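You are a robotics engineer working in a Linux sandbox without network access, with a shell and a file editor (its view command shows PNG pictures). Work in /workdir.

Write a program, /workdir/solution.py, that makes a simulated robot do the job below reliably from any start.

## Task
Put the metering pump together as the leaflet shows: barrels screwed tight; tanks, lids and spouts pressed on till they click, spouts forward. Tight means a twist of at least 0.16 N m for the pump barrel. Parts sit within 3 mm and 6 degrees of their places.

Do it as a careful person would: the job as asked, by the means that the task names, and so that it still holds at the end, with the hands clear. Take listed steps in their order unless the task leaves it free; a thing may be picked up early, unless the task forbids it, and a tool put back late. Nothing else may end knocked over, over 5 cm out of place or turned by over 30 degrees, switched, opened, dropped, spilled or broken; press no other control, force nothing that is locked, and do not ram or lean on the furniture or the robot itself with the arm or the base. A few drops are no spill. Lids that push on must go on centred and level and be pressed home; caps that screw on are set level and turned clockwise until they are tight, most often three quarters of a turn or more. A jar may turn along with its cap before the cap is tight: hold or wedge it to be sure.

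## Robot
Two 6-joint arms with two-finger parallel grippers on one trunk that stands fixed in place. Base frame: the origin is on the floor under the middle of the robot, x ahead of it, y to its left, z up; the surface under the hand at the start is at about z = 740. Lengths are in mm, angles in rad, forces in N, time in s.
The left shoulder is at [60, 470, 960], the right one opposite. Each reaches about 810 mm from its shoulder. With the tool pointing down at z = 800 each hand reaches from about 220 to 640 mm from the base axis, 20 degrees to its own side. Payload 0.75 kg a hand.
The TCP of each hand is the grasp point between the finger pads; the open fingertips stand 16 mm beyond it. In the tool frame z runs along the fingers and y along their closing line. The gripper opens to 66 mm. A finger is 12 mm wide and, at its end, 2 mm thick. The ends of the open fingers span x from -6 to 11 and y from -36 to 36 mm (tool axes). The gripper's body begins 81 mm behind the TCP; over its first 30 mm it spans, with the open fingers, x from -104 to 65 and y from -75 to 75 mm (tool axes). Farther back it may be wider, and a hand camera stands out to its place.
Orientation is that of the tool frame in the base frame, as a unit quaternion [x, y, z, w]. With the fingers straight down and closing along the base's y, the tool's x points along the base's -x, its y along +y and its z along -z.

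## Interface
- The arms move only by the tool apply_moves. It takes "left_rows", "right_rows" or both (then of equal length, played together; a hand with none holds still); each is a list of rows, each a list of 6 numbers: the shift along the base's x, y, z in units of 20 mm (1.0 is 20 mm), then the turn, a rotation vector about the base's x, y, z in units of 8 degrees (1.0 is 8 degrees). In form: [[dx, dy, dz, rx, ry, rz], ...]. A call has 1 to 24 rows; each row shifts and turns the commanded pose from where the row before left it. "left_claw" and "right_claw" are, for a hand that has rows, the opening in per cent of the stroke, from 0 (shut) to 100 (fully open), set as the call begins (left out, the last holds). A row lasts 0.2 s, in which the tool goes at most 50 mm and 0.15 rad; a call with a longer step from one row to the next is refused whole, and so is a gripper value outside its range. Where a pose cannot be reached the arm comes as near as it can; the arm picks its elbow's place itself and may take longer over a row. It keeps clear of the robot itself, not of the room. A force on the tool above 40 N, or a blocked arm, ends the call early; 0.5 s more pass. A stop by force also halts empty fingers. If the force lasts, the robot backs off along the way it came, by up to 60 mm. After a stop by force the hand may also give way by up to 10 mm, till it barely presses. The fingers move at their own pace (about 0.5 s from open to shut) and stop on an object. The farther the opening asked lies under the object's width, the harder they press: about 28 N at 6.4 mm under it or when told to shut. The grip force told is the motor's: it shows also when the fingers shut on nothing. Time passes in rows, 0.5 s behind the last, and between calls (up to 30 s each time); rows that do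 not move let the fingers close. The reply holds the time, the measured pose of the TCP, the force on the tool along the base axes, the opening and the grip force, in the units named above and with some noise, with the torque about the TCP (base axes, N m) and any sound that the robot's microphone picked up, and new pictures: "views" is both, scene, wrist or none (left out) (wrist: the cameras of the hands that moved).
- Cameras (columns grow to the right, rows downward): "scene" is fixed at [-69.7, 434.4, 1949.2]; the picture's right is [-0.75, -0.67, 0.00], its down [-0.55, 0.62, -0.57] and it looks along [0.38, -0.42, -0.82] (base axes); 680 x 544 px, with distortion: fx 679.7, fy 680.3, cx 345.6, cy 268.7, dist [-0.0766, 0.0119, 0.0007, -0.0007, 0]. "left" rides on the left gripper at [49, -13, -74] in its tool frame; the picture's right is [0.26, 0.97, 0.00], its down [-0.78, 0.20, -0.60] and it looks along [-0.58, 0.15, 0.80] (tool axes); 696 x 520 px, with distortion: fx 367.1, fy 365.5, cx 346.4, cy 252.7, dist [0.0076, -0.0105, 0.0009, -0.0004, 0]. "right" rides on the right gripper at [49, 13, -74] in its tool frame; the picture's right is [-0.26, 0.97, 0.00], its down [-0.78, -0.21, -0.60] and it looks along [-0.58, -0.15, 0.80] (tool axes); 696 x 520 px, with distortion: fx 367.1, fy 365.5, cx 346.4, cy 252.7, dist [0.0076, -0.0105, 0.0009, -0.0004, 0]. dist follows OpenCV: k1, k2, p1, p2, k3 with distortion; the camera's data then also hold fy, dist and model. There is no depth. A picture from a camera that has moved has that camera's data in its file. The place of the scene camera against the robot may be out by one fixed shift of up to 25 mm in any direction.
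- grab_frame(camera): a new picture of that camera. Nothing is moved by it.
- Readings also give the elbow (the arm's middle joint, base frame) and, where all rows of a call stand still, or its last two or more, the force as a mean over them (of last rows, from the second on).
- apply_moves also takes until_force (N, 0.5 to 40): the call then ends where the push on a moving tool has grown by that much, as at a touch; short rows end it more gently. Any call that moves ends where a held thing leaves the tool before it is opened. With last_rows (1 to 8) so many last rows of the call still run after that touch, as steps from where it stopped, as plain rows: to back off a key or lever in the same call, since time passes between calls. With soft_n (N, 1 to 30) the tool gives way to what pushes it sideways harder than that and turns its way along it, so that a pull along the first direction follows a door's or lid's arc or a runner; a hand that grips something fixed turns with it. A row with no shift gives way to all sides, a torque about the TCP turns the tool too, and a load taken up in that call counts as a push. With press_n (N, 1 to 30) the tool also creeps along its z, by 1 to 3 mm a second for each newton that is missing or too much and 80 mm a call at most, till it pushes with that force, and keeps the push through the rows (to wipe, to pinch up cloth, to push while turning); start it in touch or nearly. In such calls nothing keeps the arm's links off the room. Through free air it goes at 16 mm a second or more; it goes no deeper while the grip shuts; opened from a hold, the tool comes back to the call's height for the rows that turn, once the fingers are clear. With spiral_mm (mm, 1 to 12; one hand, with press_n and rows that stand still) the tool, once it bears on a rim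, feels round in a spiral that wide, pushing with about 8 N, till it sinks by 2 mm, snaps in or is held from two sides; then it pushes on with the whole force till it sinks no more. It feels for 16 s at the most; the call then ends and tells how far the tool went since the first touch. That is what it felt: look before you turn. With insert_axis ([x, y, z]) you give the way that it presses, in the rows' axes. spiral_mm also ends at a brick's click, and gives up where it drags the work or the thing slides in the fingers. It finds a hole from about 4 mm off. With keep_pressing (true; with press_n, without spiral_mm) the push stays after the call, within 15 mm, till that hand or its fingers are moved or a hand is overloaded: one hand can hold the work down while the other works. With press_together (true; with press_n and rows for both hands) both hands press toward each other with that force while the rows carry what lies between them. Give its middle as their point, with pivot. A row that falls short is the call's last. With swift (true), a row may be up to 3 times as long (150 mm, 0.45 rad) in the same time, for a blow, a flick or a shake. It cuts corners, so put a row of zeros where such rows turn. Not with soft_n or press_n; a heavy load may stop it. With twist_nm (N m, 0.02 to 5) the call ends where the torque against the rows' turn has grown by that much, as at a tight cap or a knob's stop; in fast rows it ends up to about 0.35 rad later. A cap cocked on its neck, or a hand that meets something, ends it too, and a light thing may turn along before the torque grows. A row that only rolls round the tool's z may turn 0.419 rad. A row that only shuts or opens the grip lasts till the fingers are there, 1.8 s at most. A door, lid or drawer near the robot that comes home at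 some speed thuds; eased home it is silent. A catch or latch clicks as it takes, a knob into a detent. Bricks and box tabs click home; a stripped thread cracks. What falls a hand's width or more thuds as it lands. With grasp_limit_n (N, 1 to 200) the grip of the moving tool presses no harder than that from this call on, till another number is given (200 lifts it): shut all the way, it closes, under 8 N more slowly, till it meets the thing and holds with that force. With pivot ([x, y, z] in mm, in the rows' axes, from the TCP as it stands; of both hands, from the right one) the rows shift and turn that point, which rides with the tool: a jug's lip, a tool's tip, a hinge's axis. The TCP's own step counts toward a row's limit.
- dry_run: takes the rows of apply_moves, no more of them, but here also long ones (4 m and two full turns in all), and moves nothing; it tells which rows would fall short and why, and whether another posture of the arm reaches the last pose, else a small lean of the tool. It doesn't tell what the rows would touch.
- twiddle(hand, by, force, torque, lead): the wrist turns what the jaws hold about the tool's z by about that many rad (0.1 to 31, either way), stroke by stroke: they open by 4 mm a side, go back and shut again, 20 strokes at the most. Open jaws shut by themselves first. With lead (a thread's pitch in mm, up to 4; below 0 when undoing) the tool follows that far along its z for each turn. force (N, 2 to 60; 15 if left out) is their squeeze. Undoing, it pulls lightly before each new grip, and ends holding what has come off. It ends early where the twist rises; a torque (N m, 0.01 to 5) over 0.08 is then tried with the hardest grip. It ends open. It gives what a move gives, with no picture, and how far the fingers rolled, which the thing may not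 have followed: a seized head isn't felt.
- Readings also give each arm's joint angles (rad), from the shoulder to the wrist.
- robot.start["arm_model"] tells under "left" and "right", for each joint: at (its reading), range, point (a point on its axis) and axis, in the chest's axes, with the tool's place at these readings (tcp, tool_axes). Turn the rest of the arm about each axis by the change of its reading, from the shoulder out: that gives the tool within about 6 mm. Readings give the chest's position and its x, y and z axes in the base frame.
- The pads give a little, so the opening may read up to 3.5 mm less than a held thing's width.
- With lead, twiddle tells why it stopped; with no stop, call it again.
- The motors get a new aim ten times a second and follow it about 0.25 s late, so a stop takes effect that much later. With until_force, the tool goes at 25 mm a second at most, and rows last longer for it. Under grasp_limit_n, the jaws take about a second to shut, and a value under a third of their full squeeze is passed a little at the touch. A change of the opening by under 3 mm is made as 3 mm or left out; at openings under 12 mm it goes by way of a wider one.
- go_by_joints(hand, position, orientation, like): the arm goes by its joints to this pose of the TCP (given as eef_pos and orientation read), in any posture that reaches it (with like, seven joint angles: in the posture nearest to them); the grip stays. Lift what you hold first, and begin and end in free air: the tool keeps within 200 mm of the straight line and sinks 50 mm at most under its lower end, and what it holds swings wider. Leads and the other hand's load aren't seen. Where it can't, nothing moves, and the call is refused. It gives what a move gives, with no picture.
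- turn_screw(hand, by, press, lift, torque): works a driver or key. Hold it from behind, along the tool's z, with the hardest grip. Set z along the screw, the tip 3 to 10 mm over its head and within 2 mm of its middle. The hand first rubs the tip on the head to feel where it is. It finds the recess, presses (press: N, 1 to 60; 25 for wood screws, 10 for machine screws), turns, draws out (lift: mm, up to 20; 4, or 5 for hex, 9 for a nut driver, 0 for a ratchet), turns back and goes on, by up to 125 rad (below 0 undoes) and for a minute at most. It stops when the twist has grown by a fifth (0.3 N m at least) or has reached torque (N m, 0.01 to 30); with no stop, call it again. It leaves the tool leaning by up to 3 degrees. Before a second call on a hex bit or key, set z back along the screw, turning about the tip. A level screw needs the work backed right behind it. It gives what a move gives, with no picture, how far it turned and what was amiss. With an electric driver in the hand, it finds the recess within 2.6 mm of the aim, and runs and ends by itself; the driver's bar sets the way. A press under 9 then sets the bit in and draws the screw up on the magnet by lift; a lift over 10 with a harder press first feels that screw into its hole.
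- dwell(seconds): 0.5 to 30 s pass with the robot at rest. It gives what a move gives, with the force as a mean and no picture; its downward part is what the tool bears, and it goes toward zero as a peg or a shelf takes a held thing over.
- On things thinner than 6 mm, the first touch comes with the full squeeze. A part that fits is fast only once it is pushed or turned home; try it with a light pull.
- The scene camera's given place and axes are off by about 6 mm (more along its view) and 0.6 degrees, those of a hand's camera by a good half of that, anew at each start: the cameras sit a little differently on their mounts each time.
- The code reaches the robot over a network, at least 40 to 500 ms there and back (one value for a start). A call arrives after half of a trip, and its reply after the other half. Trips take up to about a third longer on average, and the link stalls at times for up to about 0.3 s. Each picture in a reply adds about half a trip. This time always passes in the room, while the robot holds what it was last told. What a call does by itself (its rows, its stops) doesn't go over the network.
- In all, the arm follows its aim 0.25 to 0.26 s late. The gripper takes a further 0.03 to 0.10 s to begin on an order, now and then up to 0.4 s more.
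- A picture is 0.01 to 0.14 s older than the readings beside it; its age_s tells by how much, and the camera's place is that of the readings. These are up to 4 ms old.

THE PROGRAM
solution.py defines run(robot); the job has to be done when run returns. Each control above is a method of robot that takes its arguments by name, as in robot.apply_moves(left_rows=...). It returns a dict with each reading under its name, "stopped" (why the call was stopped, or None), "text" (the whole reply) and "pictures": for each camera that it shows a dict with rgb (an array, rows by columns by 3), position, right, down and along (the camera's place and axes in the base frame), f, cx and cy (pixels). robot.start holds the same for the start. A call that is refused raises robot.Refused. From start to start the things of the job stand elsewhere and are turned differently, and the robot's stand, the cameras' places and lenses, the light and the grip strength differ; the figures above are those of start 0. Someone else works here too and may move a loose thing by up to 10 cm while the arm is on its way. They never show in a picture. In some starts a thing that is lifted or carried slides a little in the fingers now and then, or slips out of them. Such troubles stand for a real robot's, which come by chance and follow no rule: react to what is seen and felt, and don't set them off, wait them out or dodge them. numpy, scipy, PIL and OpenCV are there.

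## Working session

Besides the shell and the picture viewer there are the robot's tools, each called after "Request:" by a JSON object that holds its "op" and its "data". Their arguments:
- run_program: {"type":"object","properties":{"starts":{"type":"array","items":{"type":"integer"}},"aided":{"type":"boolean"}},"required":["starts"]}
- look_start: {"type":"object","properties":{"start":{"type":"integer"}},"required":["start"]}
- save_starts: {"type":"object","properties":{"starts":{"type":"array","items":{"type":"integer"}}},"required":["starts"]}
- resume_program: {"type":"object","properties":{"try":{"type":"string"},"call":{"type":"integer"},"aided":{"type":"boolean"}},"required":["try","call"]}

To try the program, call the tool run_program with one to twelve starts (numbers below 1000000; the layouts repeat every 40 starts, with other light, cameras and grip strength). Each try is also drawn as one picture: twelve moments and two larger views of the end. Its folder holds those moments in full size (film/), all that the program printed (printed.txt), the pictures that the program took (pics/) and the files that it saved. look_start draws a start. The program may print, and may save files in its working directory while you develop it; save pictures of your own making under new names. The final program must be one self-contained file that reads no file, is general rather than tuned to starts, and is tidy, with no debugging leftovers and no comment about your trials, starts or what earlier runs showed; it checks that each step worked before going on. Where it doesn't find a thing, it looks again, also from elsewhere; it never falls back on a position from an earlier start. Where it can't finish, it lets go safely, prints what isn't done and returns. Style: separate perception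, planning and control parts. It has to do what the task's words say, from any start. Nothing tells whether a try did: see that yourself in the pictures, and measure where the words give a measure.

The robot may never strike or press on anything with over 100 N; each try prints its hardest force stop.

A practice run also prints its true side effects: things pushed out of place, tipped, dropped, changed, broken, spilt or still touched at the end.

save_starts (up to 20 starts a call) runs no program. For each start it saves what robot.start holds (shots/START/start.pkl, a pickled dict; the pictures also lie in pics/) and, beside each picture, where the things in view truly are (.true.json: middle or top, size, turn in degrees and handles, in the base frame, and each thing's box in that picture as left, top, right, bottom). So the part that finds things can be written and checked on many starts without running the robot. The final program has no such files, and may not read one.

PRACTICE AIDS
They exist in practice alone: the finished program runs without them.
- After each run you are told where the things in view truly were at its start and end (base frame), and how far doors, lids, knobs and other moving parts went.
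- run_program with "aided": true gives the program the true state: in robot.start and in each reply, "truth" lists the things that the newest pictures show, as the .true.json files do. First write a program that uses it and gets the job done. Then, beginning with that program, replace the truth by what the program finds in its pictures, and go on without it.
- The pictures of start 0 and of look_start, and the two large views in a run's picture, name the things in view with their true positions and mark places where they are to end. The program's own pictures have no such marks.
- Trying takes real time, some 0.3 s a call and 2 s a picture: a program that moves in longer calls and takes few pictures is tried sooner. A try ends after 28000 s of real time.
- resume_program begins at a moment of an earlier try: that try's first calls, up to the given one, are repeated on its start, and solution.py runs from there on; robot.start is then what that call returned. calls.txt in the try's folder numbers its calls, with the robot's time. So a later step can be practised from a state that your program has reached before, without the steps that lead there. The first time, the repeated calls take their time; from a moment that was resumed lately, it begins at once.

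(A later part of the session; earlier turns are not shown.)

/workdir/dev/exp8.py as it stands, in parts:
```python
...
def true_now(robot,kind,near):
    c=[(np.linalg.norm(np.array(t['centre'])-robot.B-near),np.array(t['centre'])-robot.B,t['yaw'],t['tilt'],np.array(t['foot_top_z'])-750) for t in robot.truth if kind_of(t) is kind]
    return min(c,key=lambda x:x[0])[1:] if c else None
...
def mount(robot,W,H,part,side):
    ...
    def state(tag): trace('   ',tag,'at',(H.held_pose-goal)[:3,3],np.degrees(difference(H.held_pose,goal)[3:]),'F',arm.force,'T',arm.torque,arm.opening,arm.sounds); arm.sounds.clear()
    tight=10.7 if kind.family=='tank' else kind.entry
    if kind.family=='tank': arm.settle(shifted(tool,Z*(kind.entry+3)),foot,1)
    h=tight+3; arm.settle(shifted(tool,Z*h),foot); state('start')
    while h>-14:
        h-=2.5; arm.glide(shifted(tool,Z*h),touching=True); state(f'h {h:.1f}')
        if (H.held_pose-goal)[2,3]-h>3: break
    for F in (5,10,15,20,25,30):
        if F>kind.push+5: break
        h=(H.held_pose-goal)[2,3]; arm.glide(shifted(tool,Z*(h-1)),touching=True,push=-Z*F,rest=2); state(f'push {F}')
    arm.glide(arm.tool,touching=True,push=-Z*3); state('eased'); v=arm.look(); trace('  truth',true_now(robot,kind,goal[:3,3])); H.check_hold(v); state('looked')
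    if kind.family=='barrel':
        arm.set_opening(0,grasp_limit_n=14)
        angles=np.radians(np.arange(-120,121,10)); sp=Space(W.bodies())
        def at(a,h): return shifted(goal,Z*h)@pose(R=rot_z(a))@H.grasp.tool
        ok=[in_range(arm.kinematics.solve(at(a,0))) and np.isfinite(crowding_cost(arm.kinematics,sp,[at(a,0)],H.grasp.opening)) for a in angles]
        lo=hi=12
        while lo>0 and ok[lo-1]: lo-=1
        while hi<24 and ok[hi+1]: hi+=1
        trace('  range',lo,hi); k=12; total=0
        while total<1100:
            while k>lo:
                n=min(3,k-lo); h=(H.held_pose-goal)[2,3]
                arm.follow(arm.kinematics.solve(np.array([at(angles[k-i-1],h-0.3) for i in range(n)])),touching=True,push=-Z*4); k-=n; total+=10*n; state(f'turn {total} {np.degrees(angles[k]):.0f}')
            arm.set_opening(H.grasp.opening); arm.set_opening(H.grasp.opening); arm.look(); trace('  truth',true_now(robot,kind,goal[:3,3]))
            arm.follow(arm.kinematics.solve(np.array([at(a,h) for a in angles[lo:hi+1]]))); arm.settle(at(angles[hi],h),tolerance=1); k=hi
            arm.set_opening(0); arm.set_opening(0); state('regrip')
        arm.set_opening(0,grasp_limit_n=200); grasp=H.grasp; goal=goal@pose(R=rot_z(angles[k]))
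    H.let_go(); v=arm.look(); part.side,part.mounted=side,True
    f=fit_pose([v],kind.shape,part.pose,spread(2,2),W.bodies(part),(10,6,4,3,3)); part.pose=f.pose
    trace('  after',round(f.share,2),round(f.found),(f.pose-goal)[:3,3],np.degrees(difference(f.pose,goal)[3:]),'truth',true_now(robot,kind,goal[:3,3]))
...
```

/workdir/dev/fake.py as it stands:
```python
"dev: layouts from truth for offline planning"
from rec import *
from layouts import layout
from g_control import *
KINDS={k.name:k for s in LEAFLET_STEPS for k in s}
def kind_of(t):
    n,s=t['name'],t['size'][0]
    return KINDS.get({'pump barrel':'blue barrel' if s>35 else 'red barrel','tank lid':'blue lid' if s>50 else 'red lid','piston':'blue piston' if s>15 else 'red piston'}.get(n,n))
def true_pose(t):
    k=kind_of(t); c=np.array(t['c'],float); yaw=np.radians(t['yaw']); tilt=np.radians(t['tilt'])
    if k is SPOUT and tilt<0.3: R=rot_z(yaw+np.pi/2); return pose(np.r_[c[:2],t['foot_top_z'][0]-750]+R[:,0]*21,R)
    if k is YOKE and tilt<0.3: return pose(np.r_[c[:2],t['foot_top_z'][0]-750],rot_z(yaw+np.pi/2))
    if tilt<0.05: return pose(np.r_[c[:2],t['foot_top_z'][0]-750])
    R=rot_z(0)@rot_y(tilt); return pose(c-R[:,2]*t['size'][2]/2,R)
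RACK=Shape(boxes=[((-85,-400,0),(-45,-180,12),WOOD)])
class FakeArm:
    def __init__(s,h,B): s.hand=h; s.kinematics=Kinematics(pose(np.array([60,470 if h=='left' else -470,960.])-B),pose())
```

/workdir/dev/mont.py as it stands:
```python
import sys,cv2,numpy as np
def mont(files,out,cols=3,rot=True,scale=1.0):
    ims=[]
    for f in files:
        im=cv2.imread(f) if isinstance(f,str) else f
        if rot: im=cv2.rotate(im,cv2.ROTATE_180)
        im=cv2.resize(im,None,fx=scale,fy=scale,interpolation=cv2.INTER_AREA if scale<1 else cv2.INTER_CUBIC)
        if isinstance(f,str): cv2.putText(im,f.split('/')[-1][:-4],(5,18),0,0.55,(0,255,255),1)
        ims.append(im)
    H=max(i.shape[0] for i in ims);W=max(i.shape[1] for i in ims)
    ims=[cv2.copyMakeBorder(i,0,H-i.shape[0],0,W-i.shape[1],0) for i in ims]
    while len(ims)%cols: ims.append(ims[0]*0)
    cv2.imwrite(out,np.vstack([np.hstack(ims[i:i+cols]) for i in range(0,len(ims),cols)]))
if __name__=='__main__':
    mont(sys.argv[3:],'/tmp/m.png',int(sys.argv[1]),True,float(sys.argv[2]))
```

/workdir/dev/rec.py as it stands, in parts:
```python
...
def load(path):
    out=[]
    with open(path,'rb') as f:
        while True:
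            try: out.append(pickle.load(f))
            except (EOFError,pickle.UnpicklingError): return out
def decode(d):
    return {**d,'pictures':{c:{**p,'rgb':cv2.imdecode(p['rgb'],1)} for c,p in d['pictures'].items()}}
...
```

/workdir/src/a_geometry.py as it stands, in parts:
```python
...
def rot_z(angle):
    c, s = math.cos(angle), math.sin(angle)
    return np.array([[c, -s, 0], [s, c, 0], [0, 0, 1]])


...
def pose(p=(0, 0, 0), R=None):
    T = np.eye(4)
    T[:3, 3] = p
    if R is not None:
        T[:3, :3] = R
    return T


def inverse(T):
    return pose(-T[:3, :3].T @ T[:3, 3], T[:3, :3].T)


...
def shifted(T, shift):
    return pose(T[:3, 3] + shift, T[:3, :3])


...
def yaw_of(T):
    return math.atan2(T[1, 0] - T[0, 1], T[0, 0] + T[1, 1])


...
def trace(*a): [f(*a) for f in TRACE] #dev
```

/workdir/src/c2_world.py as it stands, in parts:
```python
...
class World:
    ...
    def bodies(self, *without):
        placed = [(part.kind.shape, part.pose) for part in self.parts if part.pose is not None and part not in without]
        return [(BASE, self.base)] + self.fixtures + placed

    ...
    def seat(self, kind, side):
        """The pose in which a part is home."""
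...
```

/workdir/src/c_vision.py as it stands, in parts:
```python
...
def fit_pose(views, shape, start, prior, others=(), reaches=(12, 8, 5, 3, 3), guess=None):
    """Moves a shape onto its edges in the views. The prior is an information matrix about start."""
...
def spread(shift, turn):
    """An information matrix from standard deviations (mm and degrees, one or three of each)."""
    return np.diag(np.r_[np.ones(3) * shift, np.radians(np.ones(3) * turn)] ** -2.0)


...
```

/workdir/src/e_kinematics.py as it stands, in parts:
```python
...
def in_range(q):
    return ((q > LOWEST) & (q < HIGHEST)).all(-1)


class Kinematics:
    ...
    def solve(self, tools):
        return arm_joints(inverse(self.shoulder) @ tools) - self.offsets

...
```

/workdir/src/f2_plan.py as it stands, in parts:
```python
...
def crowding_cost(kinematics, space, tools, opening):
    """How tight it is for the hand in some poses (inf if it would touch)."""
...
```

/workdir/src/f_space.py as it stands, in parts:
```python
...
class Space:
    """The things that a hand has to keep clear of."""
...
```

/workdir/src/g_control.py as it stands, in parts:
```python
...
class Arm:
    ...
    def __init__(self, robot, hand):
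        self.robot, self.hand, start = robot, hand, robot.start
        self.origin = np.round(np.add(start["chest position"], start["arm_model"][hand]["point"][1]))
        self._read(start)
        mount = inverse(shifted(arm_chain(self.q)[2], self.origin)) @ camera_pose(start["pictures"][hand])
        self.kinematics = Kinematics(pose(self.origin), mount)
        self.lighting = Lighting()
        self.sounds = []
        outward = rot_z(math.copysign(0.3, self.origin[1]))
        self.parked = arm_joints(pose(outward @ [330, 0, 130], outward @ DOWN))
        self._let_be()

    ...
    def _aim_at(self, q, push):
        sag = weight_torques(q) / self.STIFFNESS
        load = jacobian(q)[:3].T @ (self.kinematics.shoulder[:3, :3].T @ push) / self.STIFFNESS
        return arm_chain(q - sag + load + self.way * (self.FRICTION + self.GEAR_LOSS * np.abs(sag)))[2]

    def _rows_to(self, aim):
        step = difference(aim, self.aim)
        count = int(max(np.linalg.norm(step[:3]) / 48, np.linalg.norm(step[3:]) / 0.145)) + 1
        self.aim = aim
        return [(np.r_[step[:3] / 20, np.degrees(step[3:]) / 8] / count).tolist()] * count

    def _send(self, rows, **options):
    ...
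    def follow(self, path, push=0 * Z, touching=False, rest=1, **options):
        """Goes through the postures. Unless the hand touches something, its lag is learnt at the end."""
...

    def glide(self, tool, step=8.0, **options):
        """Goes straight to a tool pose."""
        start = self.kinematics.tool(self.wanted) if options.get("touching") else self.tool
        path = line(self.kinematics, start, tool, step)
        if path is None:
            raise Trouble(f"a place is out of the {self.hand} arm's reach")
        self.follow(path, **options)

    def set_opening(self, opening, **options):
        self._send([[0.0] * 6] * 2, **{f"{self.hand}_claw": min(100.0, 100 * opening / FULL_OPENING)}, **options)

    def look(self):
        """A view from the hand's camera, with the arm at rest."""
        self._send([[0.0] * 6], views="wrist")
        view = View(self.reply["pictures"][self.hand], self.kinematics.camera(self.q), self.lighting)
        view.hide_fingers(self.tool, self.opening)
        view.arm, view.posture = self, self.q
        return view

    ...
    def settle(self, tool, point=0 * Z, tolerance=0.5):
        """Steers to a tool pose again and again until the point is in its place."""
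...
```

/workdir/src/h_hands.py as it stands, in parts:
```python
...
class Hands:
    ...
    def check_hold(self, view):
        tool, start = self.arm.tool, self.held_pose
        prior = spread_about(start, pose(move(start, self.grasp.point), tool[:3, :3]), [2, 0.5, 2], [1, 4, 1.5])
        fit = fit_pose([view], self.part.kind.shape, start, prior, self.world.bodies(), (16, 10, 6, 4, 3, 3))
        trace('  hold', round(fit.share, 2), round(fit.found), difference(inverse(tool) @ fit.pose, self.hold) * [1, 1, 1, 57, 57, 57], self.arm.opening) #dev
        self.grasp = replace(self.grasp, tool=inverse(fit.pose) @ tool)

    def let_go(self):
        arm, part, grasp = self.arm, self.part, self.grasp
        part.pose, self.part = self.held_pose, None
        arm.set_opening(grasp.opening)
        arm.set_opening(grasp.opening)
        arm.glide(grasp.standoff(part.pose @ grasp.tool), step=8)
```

Request:
{"op": "run_program", "data": {"starts": [15,20,27], "aided": true}}

```text
start 15: the program crashed; ended at 11 s after 4 calls; force stops 0; side effects: none; picture: runs/011_start15/film.png
truly, at the start (base frame, mm): strainer middle [526.0, -303.0, 767.0], turned 102.0 degrees; piston middle [370.0, -250.0, 795.0], turned 90.0 degrees; strainer middle [626.0, -367.0, 767.0], turned 64.0 degrees; piston middle [370.0, -310.0, 795.0], turned 90.0 degrees; yoke middle [430.0, 336.0, 770.0], turned 104.0 degrees; resin tank middle [628.0, 132.0, 797.0], turned -3.0 degrees; tank lid middle [566.0, 313.0, 759.0], turned 36.0 degrees; pump barrel middle [472.0, 142.0, 779.0], turned -92.0 degrees; spout middle [366.0, 358.0, 785.0], turned 173.0 degrees; hardener tank middle [579.0, -431.0, 797.0], turned -157.0 degrees; tank lid middle [508.0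, -210.0, 759.0], turned 25.0 degrees; pump barrel middle [493.0, -444.0, 779.0], turned -150.0 degrees; spout middle [563.0, 193.0, 785.0], turned 155.0 degrees; pump base middle [435.0, -50.0, 770.0], turned -90.0 degrees; green carrying board middle [470.0, -50.0, 751.0], turned -90.0 degrees
truly, at the end (base frame, mm): strainer middle [526.0, -303.0, 767.0], turned 102.0 degrees; piston middle [370.0, -250.0, 795.0], turned 90.0 degrees; strainer middle [626.0, -367.0, 767.0], turned 64.0 degrees; piston middle [370.0, -310.0, 795.0], turned 90.0 degrees; yoke middle [430.0, 336.0, 770.0], turned 104.0 degrees; resin tank middle [628.0, 132.0, 797.0], turned -3.0 degrees; tank lid middle [566.0, 313.0, 759.0], turned 36.0 degrees; pump barrel middle [472.0, 142.0, 779.0], turned -92.0 degrees; spout middle [366.0, 358.0, 785.0], turned 173.0 degrees; hardener tank middle [579.0, -431.0, 797.0], turned -157.0 degrees; tank lid middle [508.0, -210.0, 759.0], turned 25.0 degrees; pump barrel middle [493.0, -444.0, 779.0], turned -150.0 degrees; spout middle [563.0, 193.0, 785.0], turned 155.0 degrees; teal t-shirt middle [707.0, 618.0, 786.0], its own corners (two of the hem, then the upper outer ends) [[712.0, 646.0, 786.0], [614.0, 608.0, 741.0], [690.0, 644.0, 741.0], [780.0, 499.0, 741.0]], the middle of its top edge [695.0, 589.0, 747.0], 12% lying open
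Traceback (most recent call last):
  File "solution.py", line 74, in run
    robot,W,H=setup(robot)
              ~~~~~^^^^^^^
  File "solution.py", line 13, in setup
    if kind_of(t):
       ~~~~~~~^^^
  File "/workdir/dev/fake.py", line 7, in kind_of
    n,s=t['name'],t['size'][0]
                  ~^^^^^^^^
KeyError: 'size'

start 20: the program ran to its end; ended at 322 s after 149 calls; force stops 1, the hardest at 49 N; side effects: pump barrel1 is still touched; picture: runs/011_start20/film.png
truly, at the start (base frame, mm): strainer middle [600.0, -399.0, 767.0], turned -77.0 degrees; piston middle [420.0, -250.0, 795.0], turned 90.0 degrees; strainer middle [527.0, -419.0, 767.0], turned -85.0 degrees; piston middle [420.0, -310.0, 795.0], turned 90.0 degrees; yoke middle [513.0, 235.0, 770.0], turned 102.0 degrees; resin tank middle [624.0, 131.0, 797.0], turned -137.0 degrees; tank lid middle [670.0, 272.0, 759.0], turned -7.0 degrees; pump barrel middle [484.0, -194.0, 779.0], turned 0.0 degrees; spout middle [405.0, 325.0, 785.0], turned -155.0 degrees; hardener tank middle [620.0, -213.0, 797.0], turned -175.0 degrees; tank lid middle [539.0, -259.0, 759.0], turned 80.0 degrees; pump barrel middle [478.0, -413.0, 779.0], turned -115.0 degrees; spout middle [563.0, 346.0, 785.0], turned 135.0 degrees; pump base middle [485.0, -50.0, 770.0], turned -90.0 degrees; green carrying board middle [520.0, -50.0, 751.0], turned -90.0 degrees
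truly, at the end (base frame, mm): strainer middle [600.0, -399.0, 767.0], turned -77.0 degrees; piston middle [420.0, -250.0, 795.0], turned 90.0 degrees; strainer middle [527.0, -419.0, 767.0], turned -85.0 degrees; piston middle [420.0, -310.0, 795.0], turned 90.0 degrees; yoke middle [513.0, 235.0, 770.0], turned 102.0 degrees; resin tank middle [624.0, 131.0, 797.0], turned -137.0 degrees; tank lid middle [670.0, 272.0, 759.0], turned -7.0 degrees; pump barrel middle [484.0, -194.0, 779.0], turned 0.0 degrees; spout middle [405.0, 325.0, 785.0], turned -155.0 degrees; hardener tank middle [620.0, -213.0, 797.0], turned -175.0 degrees; tank lid middle [539.0, -259.0, 759.0], turned 80.0 degrees; pump barrel middle [467.0, -94.0, 809.0], turned -69.0 degrees; spout middle [563.0, 346.0, 785.0], turned 135.0 degrees; pump base middle [485.0, -50.0, 770.0], turned -90.0 degrees; green carrying board middle [520.0, -50.0, 751.0], turned -90.0 degrees; pump leaflet middle [815.0, -124.0, 873.0], turned -87.0 degrees

start 27: the program ran to its end; ended at 746 s after 331 calls; force stops 1, the hardest at 40 N; side effects: pump barrel0 is still touched; picture: runs/011_start27/film.png
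truly, at the start (base frame, mm): strainer middle [558.0, -270.0, 767.0], turned -58.0 degrees; piston middle [370.0, -100.0, 795.0], turned 90.0 degrees; strainer middle [342.0, -52.0, 767.0], turned 104.0 degrees; piston middle [370.0, -160.0, 795.0], turned 90.0 degrees; yoke middle [538.0, 478.0, 770.0], turned 179.0 degrees; resin tank middle [627.0, 276.0, 797.0], turned 8.0 degrees; tank lid middle [490.0, 399.0, 759.0], turned -161.0 degrees; pump barrel middle [525.0, 283.0, 779.0], turned 158.0 degrees; spout middle [432.0, 480.0, 785.0], turned -134.0 degrees; hardener tank middle [619.0, -213.0, 797.0], turned -92.0 degrees; tank lid middle [595.0, -70.0, 759.0], turned 68.0 degrees; pump barrel middle [493.0, -122.0, 779.0], turned -22.0 degrees; spout middle [357.0, 394.0, 785.0], turned -30.0 degrees; pump base middle [435.0, 100.0, 770.0], turned -90.0 degrees; green carrying board middle [470.0, 100.0, 751.0], turned -90.0 degrees
truly, at the end (base frame, mm): strainer middle [558.0, -270.0, 767.0], turned -58.0 degrees; piston middle [370.0, -100.0, 795.0], turned 90.0 degrees; strainer middle [342.0, -52.0, 767.0], turned 103.0 degrees; piston middle [370.0, -160.0, 795.0], turned 90.0 degrees; yoke middle [538.0, 478.0, 770.0], turned 179.0 degrees; resin tank middle [627.0, 276.0, 797.0], turned 8.0 degrees; tank lid middle [490.0, 399.0, 759.0], turned -161.0 degrees; pump barrel middle [417.0, 145.0, 809.0], turned 141.0 degrees; spout middle [432.0, 479.0, 785.0], turned -134.0 degrees; hardener tank middle [619.0, -213.0, 797.0], turned -92.0 degrees; pump barrel middle [417.0, 55.0, 809.0], turned -12.0 degrees; spout middle [357.0, 394.0, 785.0], turned -31.0 degrees; pump base middle [435.0, 100.0, 770.0], turned -90.0 degrees; green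 carrying board middle [470.0, 100.0, 751.0], turned -90.0 degrees; pump leaflet middle [815.0, 64.0, 873.0], turned -91.0 degrees
```

```bash
cd /workdir/runs && cut -c1-190 011_start20/log.txt | sed -n '7,200p' | head -120
```

```text
[21] right 0.84 [ -8.44 -17.38  -0.99  -1.74   1.65  -0.22]
[23] right 0.85 [-3.31  7.43 -2.19  0.38  0.26  0.3 ]
[25] right 0.82 [ 0.65  1.43  0.66  0.14 -0.16 -0.06]
[27] right 0.84 [-0.75 -0.45 -0.53  0.11 -0.1   0.08]
[29] right 0.89 [-0.04  0.41 -0.12 -0.09 -0.09  0.06]
[31] right 0.91 [-0.16 -0.39 -0.34  0.11  0.09  0.09]
[31] ===== red barrel -1
[31] right pitch 0.0 28.5
[34]   before grasp 0.65 80 [-0.01 -0.11 -0.23  0.07 -0.34 -0.  ]
[36]     settle [ 0.05 -0.47 -0.44] [-0.29 -0.08 -0.15]
[38]   shut 27.7 28.5 33.2 [-0.29 -0.16 -1.15 -0.2  -0.24  0.06]
[40]   hold 0.73 74 [-0.29  0.23  0.34 -0.2  -0.11  0.  ] 27.7
[44]   hold 0.64 45 [ 0.09  0.29 -0.06 -0.24  0.21 -0.  ] 27.6
[44]   base 0.75 308 [ 0.17  0.67 -0.49  0.06 -0.07 -0.01]
[45]     settle [-0.23 -0.05  0.31] [ 0.04  0.12 -0.25]
[45]     start at [-0.23 -0.05 12.81] [ 0.04  0.12 -0.25] F [2.9 1.5 2.3] T [-0.12  0.23  0.  ] 27.6 []
[46]     h 10.0 at [-0.58 -0.5   9.18] [-0.22  0.09 -0.03] F [ 0.5 -0.5  2. ] T [-0.14  0.21 -0.03] 27.6 []
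[47]     h 7.5 at [-0.15 -0.06  7.07] [-0.21 -0.02  0.  ] F [1.3 1.  3.7] T [-0.11  0.23 -0.03] 27.6 []
[48]     h 5.0 at [-0.03 -0.42  5.46] [-0.27  0.01  0.02] F [-1.4 -1.6  7. ] T [-0.06  0.43  0.  ] 27.6 []
[49]     h 2.5 at [-0.03 -0.42  5.46] [-0.26  0.02  0.05] F [-0.4 -1.9 11. ] T [-0.12  0.42 -0.01] 27.6 []
[50]     h 0.0 at [ 0.17 -0.32  5.35] [-0.21 -0.04  0.05] F [ 2.9  1.3 16. ] T [-0.14  0.43  0.  ] 27.6 []
[51]     push 5 at [-0.04 -0.2   5.25] [-0.19 -0.    0.05] F [-0.73 -1.39 -3.43] T [ 0.04 -0.14  0.05] 27.6 []
[52]     push 10 at [0.22 0.2  5.45] [-0.09 -0.07  0.04] F [ 5.24  3.89 -1.3 ] T [-0.21  0.24  0.  ] 27.6 []
[53]     eased at [0.43 0.18 5.56] [-0.1  -0.12 -0.09] F [ 2.1  2.2 -3.9] T [0.07 0.01 0.  ] 27.6 []
[54]   truth (array([-18., -44.,  64.]), -56.0, 0, array([35., 93.]))
[54]   hold 0.62 38 [ 0.31  0.16  0.08 -0.27  0.52  0.01] 27.6
[54]     looked at [0.21 0.02 5.76] [-0.52  0.26 -0.1 ] F [ 1.73  1.05 -3.75] T [ 0.07 -0.02 -0.03] 27.6 []
[55]   range 0 24
[56]     turn 30 -30 at [ 0.14 -0.16  6.02] [ -0.18   0.07 -29.55] F [-3.5 -4.6  7. ] T [-0.09  0.25  0.06] 27.7 []
[57]     turn 60 -60 at [ 0.21 -0.29  5.79] [ -0.26   0.   -59.51] F [ 0.1 -0.5  8.7] T [-0.2   0.28  0.04] 27.7 []
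[58]     turn 90 -90 at [ 0.35 -0.84  5.7 ] [ -0.39  -0.39 -89.63] F [-13.2 -13.    3.5] T [ 0.36 -0.23  0.04] 27.7 []
[59]     turn 120 -120 at [ 0.44 -0.8   5.4 ] [  -0.38   -0.45 -119.86] F [-14.  -13.9   3.1] T [ 0.31 -0.21  0.01] 27.7 []
[62]   truth (array([-18., -45.,  63.]), -178.0, 0, array([34., 92.]))
[66]     settle [-0.75  0.48  0.27] [ 0.12 -0.01  0.3 ]
[68]     regrip at [-0.45 -0.65  7.46] [ -0.01  -0.   120.19] F [-1.   -2.59 -2.41] T [ 0.13 -0.11 -0.02] 27.7 []
[69]     turn 150 90 at [-0.47 -0.52  7.31] [-0.1   0.1  90.27] F [13.   9.8  0. ] T [-0.21  0.25  0.03] 27.7 []
[70]     turn 180 60 at [-0.41 -0.01  7.11] [ 0.15 -0.06 60.29] F [13.4 10.7  1.1] T [-0.35  0.29  0.07] 27.7 []
[71]     turn 210 30 at [-0.28  0.12  7.28] [ 0.03 -0.07 30.25] F [3.7 3.3 0. ] T [ 0.19 -0.14  0.04] 27.7 []
[72]     turn 240 0 at [0.05 0.11 7.06] [ 0.08 -0.15  0.26] F [12.6 11.4  0.2] T [-0.17  0.3   0.02] 27.7 []
[73]     turn 270 -30 at [0.44 0.08 7.15] [ -0.02  -0.08 -29.85] F [-10.9 -11.3   2.8] T [ 0.38 -0.12  0.03] 27.7 []
[74]     turn 300 -60 at [ 0.79 -0.24  7.02] [  0.1   -0.28 -59.64] F [1.4 1.  7.4] T [-0.13  0.3   0.02] 27.7 []
[75]     turn 330 -90 at [ 0.95 -0.65  6.83] [  0.    -0.61 -89.82] F [-11.6 -12.1   3.1] T [ 0.29 -0.26  0.06] 27.7 []
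[76]     turn 360 -120 at [ 0.76 -0.89  6.64] [  -0.14   -0.41 -119.87] F [-5.9 -6.6  6.1] T [ 0.1  -0.01  0.06] 27.7 []
[79]   truth (array([-18., -45.,  62.]), -59.0, 0, array([33., 91.]))
[83]     settle [-1.23 -0.21  0.5 ] [-0.21  0.16  0.08]
[84]     settle [-1.03 -0.66 -2.47] [-0.46  0.13  0.24]
[85]     settle [-1.09  0.86  0.54] [0.23 0.24 0.05]
[86]     settle [-0.34 -0.7  -1.8 ] [-0.07  0.31 -0.03]
[87]     settle [ 0.6  -0.45  0.33] [-0.09  0.2  -0.02]
[89]     regrip at [ 1.06 -0.4   8.36] [ -0.32  -0.05 119.81] F [10.3   8.52 -0.15] T [-0.13  0.27  0.02] 27.7 []
[90]     turn 390 90 at [ 0.82 -1.05  8.31] [-0.49  0.19 90.32] F [-2.1 -2.9  0.1] T [ 0.2  -0.17  0.04] 27.7 []
[91]     turn 420 60 at [ 0.61 -1.54  7.95] [-0.87  0.19 60.6 ] F [5.1 4.6 0. ] T [ 0.07 -0.21  0.07] 27.7 []
[92]     turn 450 30 at [ 0.14 -1.98  7.84] [-1.08  0.33 30.23] F [-2.1 -2.   1.2] T [0.2  0.02 0.06] 27.7 []
[93]     turn 480 0 at [-0.61 -1.65  7.88] [-0.96  0.43  0.45] F [ 7.8  5.5 -0.8] T [-0.28  0.21  0.02] 27.7 []
[94]     turn 510 -30 at [-0.93 -1.25  7.86] [ -1.11   0.61 -29.67] F [-16.7 -15.3   4.5] T [ 0.15 -0.15  0.07] 27.7 []
[95]     turn 540 -60 at [-0.98 -0.67  7.75] [ -1.12   0.55 -59.5 ] F [-15.2 -13.2   2.6] T [ 0.27 -0.17  0.03] 27.7 []
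[96]     turn 570 -90 at [-1.03 -0.13  7.5 ] [ -1.06   0.47 -89.57] F [-15.8 -15.5   2.3] T [ 0.27 -0.24  0.07] 27.7 []
[97]     turn 600 -120 at [-0.8   0.4   7.33] [  -1.06    0.47 -119.7 ] F [-14.3 -13.2   3.2] T [ 0.09 -0.13  0.05] 27.7 []
[100]   truth (array([-18., -45.,  61.]), 62.0, 0, array([32., 90.]))
[104]     settle [ 0.34 -1.06  0.08] [-0.04 -0.21  0.08]
[105]     settle [0.57 0.47 0.1 ] [ 0.22 -0.04 -0.4 ]
[107]     regrip at [ 0.95 -0.23  7.52] [  0.04  -0.03 119.51] F [-12.26 -11.71   0.46] T [ 0.09 -0.25  0.  ] 27.7 []
[108]     turn 630 90 at [ 0.84 -0.78  7.22] [-0.15 -0.12 90.14] F [15.1 12.2 -0.7] T [-0.04  0.17  0.06] 27.7 []
[109]     turn 660 60 at [ 0.55 -0.74  7.1 ] [-0.07 -0.12 60.13] F [ 4.   1.6 -5.5] T [ 0.26 -0.19  0.02] 27.7 []
[110]     turn 690 30 at [ 0.15 -1.12  6.86] [-0.16 -0.07 30.36] F [10.7  7.2 -1.4] T [0.12 0.02 0.03] 27.7 []
[111]     turn 720 0 at [-0.14 -1.05  6.88] [ 0.08 -0.21  0.03] F [ 6.   2.1 -4.6] T [ 0.24 -0.06  0.05] 27.7 []
[112]     turn 750 -30 at [-0.41 -1.04  6.92] [ -0.32  -0.13 -29.65] F [-11.9 -12.7   3.9] T [ 0.21 -0.17  0.01] 27.7 []
[113]     turn 780 -60 at [-0.66 -0.48  6.88] [ -0.16  -0.16 -59.5 ] F [-11.7 -12.7   3.1] T [ 0.23 -0.07  0.07] 27.7 []
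[114]     turn 810 -90 at [-0.3   0.03  6.84] [ -0.05  -0.38 -89.43] F [-10.3 -10.7   2.9] T [ 0.24 -0.16  0.06] 27.7 []
[115]     turn 840 -120 at [-0.46  0.29  6.53] [  -0.23   -0.2  -119.47] F [-12.5 -12.8   2.1] T [ 0.18 -0.38  0.08] 27.7 []
[118]   truth (array([-18., -45.,  60.]), -177.0, 0, array([31., 89.]))
[122]     settle [-0.73 -0.01  0.01] [-0.16  0.16  0.13]
[124]     regrip at [-0.25 -0.6   6.72] [ -0.11   0.18 119.86] F [-10.83  -9.53   0.89] T [ 0.19 -0.16  0.02] 27.9 []
[125]     turn 870 90 at [-0.42 -0.33  6.42] [-0.22 -0.01 90.25] F [ 5.3  6.4 -4.1] T [ 0.03 -0.03  0.04] 27.7 []
[126]     turn 900 60 at [-0.43 -0.14  6.34] [ 0.02  0.1  60.22] F [13.1 10.6  0.7] T [-0.06  0.13  0.04] 27.7 []
[127]     turn 930 30 at [-0.17  0.13  6.19] [ 0.13 -0.22 30.15] F [14.2 12.6 -0.8] T [-0.18  0.29  0.03] 27.7 []
[128]     turn 960 0 at [-0.03  0.15  6.17] [ 0.22 -0.08  0.2 ] F [ 9.8  9.7 -4.4] T [-0.07  0.15  0.07] 27.7 []
[129]     turn 990 -30 at [0.48 0.06 6.17] [  0.1   -0.11 -29.9 ] F [-7.7 -7.8  4.9] T [ 0.13 -0.04  0.  ] 27.7 []
[130]     turn 1020 -60 at [ 0.7  -0.12  6.04] [  0.12  -0.28 -59.78] F [-10.5  -9.8   4. ] T [ 0.4  -0.15  0.03] 27.7 []
[131]     turn 1050 -90 at [ 0.86 -0.49  5.76] [  0.2   -0.39 -89.54] F [-8.8 -9.2  3.5] T [ 0.08 -0.22  0.03] 27.7 []
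[132]     turn 1080 -120 at [ 0.67 -0.63  5.56] [   0.11   -0.25 -118.92] F [-7.  -7.2  4.2] T [ 0.04 -0.09  0.24] 27.7 []
[135]   truth (array([-18., -45.,  59.]), -55.0, 0, array([30., 88.]))
[139]     settle [-1.4  -1.29 -2.84] [-0.15  0.37 -0.12]
[140]     settle [2.15 0.26 2.2 ] [-0.22 -0.13 -0.17]
[141]     settle [-0.36 -0.19  0.19] [ 0.13 -0.02  0.01]
[143]     regrip at [-1.28 -0.88  6.32] [  0.11  -0.19 119.99] F [ 6.29  5.1  -0.22] T [-0.32  0.15  0.04] 28.1 []
[144]     turn 1110 90 at [-1.22 -0.51  5.82] [ 0.06 -0.11 91.11] F [10.8  9.1  0.1] T [-0.24  0.16  0.24] 27.7 []
[145]     turn 1140 60 at [ 2.29 -3.44  5.79] [-0.68 -0.21 60.57] F [5.6 1.4 0.2] T [ 0.03 -0.05  0.17] 27.7 []
[146]     turn 1170 30 at [  3.07 -11.16   5.63] [-1.36  0.32 30.32] F [ 2.6 -4.7  0.9] T [ 0.13 -0.11  0.22] 23.9 []
[147]     turn 1200 0 at [ -4.3  -17.49   5.05] [-2.6   1.52  1.23] F [-11.9 -17.9   7.7] T [ 0.41 -0.22  0.49] 18.4 []
[148] Traceback (most recent call last):
  File "solution.py", line 79, in run
    mount(robot,W,H,part,side)
    ~~~~~^^^^^^^^^^^^^^^^^^^^^
  File "solution.py", line 65, in mount
    arm.follow(arm.kinematics.solve(np.array([at(angles[k-i-1],h-0.3) for i in range(n)])),touching=True,push=-Z*4); k-=n; total+=10*n; state(f'turn {total} {np.degrees(angles[k]):.0f}')
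    ~~~~~~~~~~^^^^^^^^^^^^^^^^^^^^^^^^^^^^^^^^^^^^^^^^^^^^^^^^^^^^^^^^^^^^^^^^^^^^^^^^^^^^^^^^^^^^^^^^^^^^^^^^^^^^^
  File "/workdir/src/g_control.py", line 90, in follow
    self._send(rows + [[0.0] * 6] * rest, **options)
    ~~~~~~~~~~^^^^^^^^^^^^^^^^^^^^^^^^^^^^^^^^^^^^^^
  File "/workdir/src/g_control.py", line 77, in _send
    raise Trouble(f"the {self.hand} arm was stopped ({self.reply['stopped'] or 'out of reach'})")
g_control.Trouble: the right arm was stopped (stopped in row 3 (right hand): the force on the tool passed its limit at 49 N (the readings are from after the stop); the commanded pose is now 
```

```bash
cd /workdir/runs && grep -v "turn [0-9][0-9][0-9]\? \|settle\|regrip" 011_start27/log.txt | cut -c1-170 | sed -n '13,200p' | grep -v "^  \|^    " | head -90; tail -3 011_start27/log.txt | cut -c1-400; cat 011_start27/calls.txt | tail -3 | cut -c1-300
```

```text
[31] ===== red barrel -1
[31] right pitch 29.999999999999993 28.5
[34]   before grasp 0.88 109 [-0.21 -0.13 -0.62  0.23 -0.04 -0.  ]
[38]   shut 27.8 28.5 33.1 [ 0.22  0.8  -0.57  0.08 -0.25  0.06]
[40]   hold 0.81 94 [-0.27  0.39  0.37 -0.02 -0.31  0.04] 27.8
[43]   hold 0.75 78 [ 0.08 -0.02 -0.06  0.03 -0.01 -0.04] 27.8
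[43]   base 0.82 285 [-0.08 -0.17 -0.3   0.21 -0.08 -0.07]
[47]     start at [ 0.26 -0.06 11.68] [ 0.21 -0.19 -0.  ] F [10.6 11.6 -2.2] T [-0.14  0.24  0.14] 27.8 []
[48]     h 10.0 at [-0.42 -0.69  9.67] [ 0.26  0.12 -0.38] F [-2.7 -2.3  1.5] T [ 0.11 -0.04 -0.03] 27.8 []
[49]     h 7.5 at [-0.85 -1.63  6.35] [-0.08  0.16 -0.29] F [-3.4 -3.8  2.2] T [0.   0.09 0.04] 27.8 []
[50]     h 5.0 at [-0.34 -1.11  5.36] [-0.02  0.12 -0.43] F [-4.7 -4.6  3.5] T [-0.15  0.15  0.03] 27.5 []
[51]     h 2.5 at [-0.25 -1.03  5.37] [-0.    0.1  -0.44] F [-7.3 -8.3  6.2] T [-0.18  0.18  0.05] 27.5 []
[52]     h 0.0 at [-0.2  -0.99  5.37] [ 0.05  0.17 -0.49] F [-7.9 -9.4  8.4] T [-0.24  0.19  0.02] 27.5 []
[53]     push 5 at [ 0.1  -0.92  6.92] [-0.19 -0.07 -0.2 ] F [-5.97 -5.38 -4.92] T [-0.15  0.16  0.05] 27.5 []
[54]     push 10 at [ 0.4  -0.93  8.14] [-0.37 -0.16 -0.09] F [-5.02 -5.43 -1.72] T [ 0.08  0.02 -0.07] 27.5 []
[55]     eased at [ 0.53 -0.85  8.77] [-0.57 -0.31 -0.06] F [-3.6 -4.4 -5.1] T [ 0.15 -0.09 -0.1 ] 27.5 []
[56]   truth (array([-18., -44.,  67.]), -18.0, 1, array([38., 97.]))
[56]   hold 0.76 71 [-1.05 -0.06  1.06  0.03 -0.58 -0.04] 27.5
[56]     looked at [0.47 0.5  8.81] [-0.04 -0.37 -0.06] F [-3.08 -4.58 -5.2 ] T [ 0.15 -0.12 -0.11] 27.5 []
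[57]   range 3 14
[63]   truth (array([-18., -45.,  63.]), -105.0, 0, array([34., 92.]))
[75]   truth (array([-18., -45.,  63.]), 145.0, 0, array([34., 92.]))
[89]   truth (array([-18., -45.,  62.]), 36.0, 0, array([33., 91.]))
[105]   truth (array([-18., -45.,  62.]), -74.0, 0, array([33., 91.]))
[121]   truth (array([-18., -45.,  61.]), 166.0, 0, array([32., 90.]))
[133]   truth (array([-18., -45.,  61.]), 56.0, 0, array([32., 90.]))
[144]   truth (array([-18., -45.,  60.]), -52.0, 0, array([31., 89.]))
[155]   truth (array([-18., -45.,  60.]), -164.0, 0, array([31., 89.]))
[168]   truth (array([-18., -45.,  60.]), 87.0, 0, array([31., 89.]))
[174]     turn 1000 -10 at [-0.22  0.04 12.81] [  0.2    0.12 -10.07] F [10.8 12.8 -2.7] T [-0.05  0.17  0.08] 28.4 []
[175]     turn 1030 -40 at [-0.31 -0.19 12.64] [  0.26   0.16 -39.86] F [10.5 12.2 -2. ] T [-0.11  0.06  0.03] 28.4 []
[176]     turn 1060 -70 at [-0.07  0.36 12.26] [  0.5    0.3  -69.53] F [ -4.8 -12.2   3.4] T [ 0.3  -0.02  0.19] 28.1 []
[177]     turn 1080 -90 at [ 0.83  0.03 11.93] [ -0.04   0.21 -88.99] F [ -7.6 -17.4   3.2] T [ 0.2  -0.06  0.39] 28.1 []
[180]   truth (array([-18., -45.,  59.]), -9.0, 0, array([30., 88.]))
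[186]     turn 1110 -10 at [ 0.19  0.3  13.95] [-0.05 -0.13 -9.11] F [10.  11.1  0.5] T [-0.17  0.25  0.28] 28.4 []
[187]     turn 1140 -40 at [ 0.08  0.01 13.4 ] [  0.08  -0.21 -39.42] F [ 7.2 10.  -0.3] T [-0.11  0.21  0.15] 28.4 []
[188]     turn 1170 -70 at [ 1.98  0.7  12.38] [ -0.14  -0.19 -69.39] F [ -6.6 -13.5   4. ] T [ 0.21 -0.06  0.29] 28.4 []
[189]     turn 1190 -90 at [ 4.38  0.22 12.22] [  0.27  -0.57 -89.26] F [ -5.7 -14.9   2.5] T [ 0.31 -0.03  0.38] 27.8 []
[192]   truth (array([-18., -45.,  59.]), -12.0, 0, array([30., 88.]))
[203]   after 0.32 40 [-0.08  0.2  12.73] [0.43 0.04 0.01] truth (array([-18., -45.,  59.]), -12.0, 0, array([30., 88.]))
[203] ===== blue barrel 1
[203] left pitch 0.0 32.5
[208]   before grasp 0.65 89 [ 0.6  -0.2   0.34 -0.08 -0.49  0.  ]
[215]   shut 31.9 32.5 32.8 [ 0.63 -0.23  1.21 -0.02  0.05 -0.27]
[217]   hold 0.55 61 [-0.67 -0.42 -0.33 -0.04 -0.14 -0.01] 31.9
[220]   hold 0.49 33 [-0.43  0.28  1.27 -0.73  0.55  0.02] 31.9
[220]   base 0.85 162 [ 0.16  0.16 -0.01 -0.2  -0.12  0.09]
[225]     start at [ 0.3  -1.13 14.25] [-0.09 -0.11  0.1 ] F [-9.5  8.5  0.3] T [-0.09 -0.22 -0.06] 31.9 []
[226]     h 10.0 at [-0.62 -0.59 10.88] [-0.08 -0.09  0.09] F [ 1.5 -2.6  3.8] T [ 0.23  0.16 -0.05] 31.9 []
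[227]     h 7.5 at [-0.57 -0.64  9.02] [-0.17 -0.16  0.03] F [ 1.1 -0.8  4.2] T [0.18 0.17 0.01] 31.9 []
[228]     h 5.0 at [-0.01 -0.17  5.18] [-0.08 -0.09  0.08] F [ 1.9 -0.2  3.2] T [0.18 0.16 0.01] 31.9 []
[229]     h 2.5 at [ 0.29 -0.6   4.17] [-0.18 -0.16  0.05] F [ 1.9 -2.6  8.5] T [0.32 0.2  0.03] 31.6 []
[230]     h 0.0 at [ 0.41 -0.63  4.16] [-0.2  -0.18  0.06] F [ 0.6  0.1 12.1] T [0.34 0.23 0.01] 31.6 []
[231]     push 5 at [ 0.33 -0.55  4.34] [-0.2  -0.17  0.14] F [ 1.2  -1.34 -3.88] T [ 0.12 -0.25  0.03] 31.6 []
[232]     push 10 at [ 0.18 -0.92  4.58] [-0.29 -0.15  0.09] F [ 1.75 -1.08 -2.42] T [ 0.   -0.01  0.03] 31.6 []
[233]     eased at [-0.09 -0.65  4.43] [-0.51 -0.3   0.06] F [10.4 -9.5 -1. ] T [ 0.19  0.14 -0.04] 31.6 []
[234]   truth (array([-19.,  45.,  64.]), 156.0, 1, array([34., 93.]))
[234]   hold 0.49 29 [-3.73 -0.13  0.46  0.11 -2.81  0.  ] 31.6
[234]     looked at [ 3.39 -1.66  4.03] [-1.35 -2.98  0.1 ] F [ 9.78 -9.31 -2.21] T [ 0.18  0.09 -0.05] 31.6 []
[235]   range 0 24
[242]   truth (array([-18.,  45.,  63.]), 33.0, 0, array([34., 92.]))
[263]   truth (array([-18.,  45.,  62.]), 152.0, 0, array([33., 91.]))
[280]   truth (array([-18.,  45.,  61.]), -87.0, 0, array([32., 90.]))
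[298]   truth (array([-18.,  45.,  60.]), 33.0, 0, array([31., 89.]))
[311]     turn 1020 -60 at [-0.15 -0.41  0.36] [  0.03   0.01 -60.02] F [-11.4   9.2   5.6] T [-0.23 -0.25  0.07] 31.6 []
[312]     turn 1050 -90 at [-0.24  0.32 -0.81] [  0.06   0.07 -89.86] F [ 10.9 -10.5  -1.6] T [0.05 0.11 0.13] 31.6 []
[313]     turn 1080 -120 at [ 0.7   1.29 -1.  ] [   0.7    -0.42 -119.4 ] F [ 6.7 -6.8 -1.1] T [-0.01  0.03  0.23] 31.6 []
[316]   truth (array([-18.,  45.,  59.]), 155.0, 0, array([30., 88.]))
[327]     turn 1110 90 at [-0.48 -6.96  0.85] [-0.69  0.34 91.08] F [ 2.5 -6.4  7.1] T [0.21 0.21 0.27] 29.6 []
[328]     turn 1140 60 at [ -8.87 -10.52   0.54] [-0.19  1.03 60.16] F [-14.3   1.9   4.2] T [-0.09 -0.24  0.19] 25.2 []
[329]     turn 1170 30 at [-20.1   -5.81  -0.26] [ 1.22  2.25 30.95] F [-28.8  13.5  13. ] T [-0.38 -0.46  0.58] 17.1 []
[330] Traceback (most recent call last):
g_control.Trouble: the left arm was stopped (stopped in row 4 (left hand): the force on the tool passed its limit at 40 N (the readings are from after the stop); the comm

    raise Trouble(f"the {self.hand} arm was stopped ({self.reply['stopped'] or 'out of reach'})")
g_control.Trouble: the left arm was stopped (stopped in row 4 (left hand): the force on the tool passed its limit at 40 N (the readings are from after the stop); the commanded pose is now the measured one)

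329 743.5 s apply_moves
330 745.1 s apply_moves
331 745.6 s grab_frame
```

```bash
cd /workdir && python - <<'EOF'
s=open('src/g_control.py').read()
s=s.replace('''    def glide(self''','''    def press(self, tool, push, **options):
        """Holds a tool pose against something, with a force."""
        self.wanted = self.kinematics.solve(tool)
        self._send(self._rows_to(self._aim_at(self.wanted, push)) + [[0.0] * 6] * 2, **options)

    def glide(self''')
open('src/g_control.py','w').write(s)
s=open('dev/fake.py').read()
s=s.replace("n,s=t['name'],t['size'][0]","n,s=t['name'],t.get('size',[0])[0]")
open('dev/fake.py','w').write(s)
s=open('dev/exp8.py').read()
s=s.replace("arm.glide(shifted(tool,Z*(h-1)),touching=True,push=-Z*F,rest=2)","arm.press(shifted(tool,Z*(h-1)),-Z*F)")
s=s.replace("arm.glide(arm.tool,touching=True,push=-Z*3); state('eased'); v=arm.look(); trace('  truth',true_now(robot,kind,goal[:3,3])); H.check_hold(v); state('looked')","arm.press(arm.tool,-Z*2); state('eased'); v=arm.look(); trace('  truth',true_now(robot,kind,goal[:3,3]))")
a=s.index("        arm.set_opening(0,grasp_limit_n=14)"); b=s.index("    H.let_go()")
s=s[:a]+'''        angles=np.radians(np.arange(-96,97,8)); sp=Space(W.bodies())
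        def at(a,h): return shifted(goal,Z*h)@pose(R=rot_z(a))@H.grasp.tool
        ok=[in_range(arm.kinematics.solve(at(a,0))) and np.isfinite(crowding_cost(arm.kinematics,sp,[at(a,0)],H.grasp.opening)) for a in angles]
        lo=hi=12
        while lo>0 and ok[lo-1]: lo-=1
        while hi<21 and ok[hi+1]: hi+=1
        trace('  range',lo,hi); k=12; total=0; stops=0
        while total<1200:
            h=(H.held_pose-goal)[2,3]; rows=[]; q0=arm.q
            try: arm.follow(arm.kinematics.solve(np.array([at(angles[i],h-0.03*(k-i)) for i in range(k-1,lo-1,-1)])),touching=True,push=-Z*(3 if total==0 else 0),twist_nm=0.25+0.15*stops*(side>0),rest=0)
            except Trouble as e: trace('  STOP',e); stops+=1
            now=yaw_of(inverse(goal)@H.held_pose); total+=np.degrees(angles[k]-now); state(f'turn {total:.0f}')
            arm.set_opening(H.grasp.opening); arm.look(); trace('  truth',true_now(robot,kind,goal[:3,3])); h=max(0,4.5-total/240)
            if stops>2: break
            arm.follow(arm.kinematics.solve(np.array([at(a,h) for a in angles[lo:hi+1] if a>now-0.01]+[at(angles[hi],h)]))); arm.settle(at(angles[hi],h),tolerance=1.5); k=hi
            arm.set_opening(0); state('regrip')
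'''+s[b:]
s=s.replace("                mount(robot,W,H,part,side)\n","""                try: mount(robot,W,H,part,side)
                except Trouble as e:
                    trace('TROUBLE',e); H.arm.set_opening(66); H.arm.glide(shifted(H.arm.tool,Z*60)); H.part=None; part.mounted,part.side,part.pose=True,side,W.seat(part.kind,side)
""")
s=s.replace("f=fit_pose([v],kind.shape,part.pose,spread(2,2)","part.pose=pose(part.pose[:3,3],goal[:3,:3]); f=fit_pose([v],kind.shape,part.pose,spread(2,2)")
open('dev/exp8.py','w').write(s)
EOF
cp dev/exp8.py solution.py; cd dev; cat > pic.py <<'EOF'
"pic.py run n n n ... : montage of the pictures of calls"
from rec import *
from mont import mont
C=load(f'/workdir/runs/{sys.argv[1]}/calls.pkl'); ims=[]
for n in map(int,sys.argv[2:]):
    while not C[n][2]['pictures']: n-=1
    for c,p in decode(C[n][2])['pictures'].items():
        im=np.ascontiguousarray((255*(p['rgb'][:,:,::-1]/255)**0.8).astype(np.uint8)); im=cv2.rotate(im,cv2.ROTATE_180) if c!='scene' else im; cv2.putText(im,str(n),(5,25),0,0.9,(0,255,255),2); ims.append(im)
mont(ims,'/tmp/m.png',min(len(ims),2 if len(ims)<5 else 3),False,1.0 if len(ims)<5 else 0.75)
EOF
python pic.py 011_start27 34 40 43 208 217 220
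```

```text
(no output)
```

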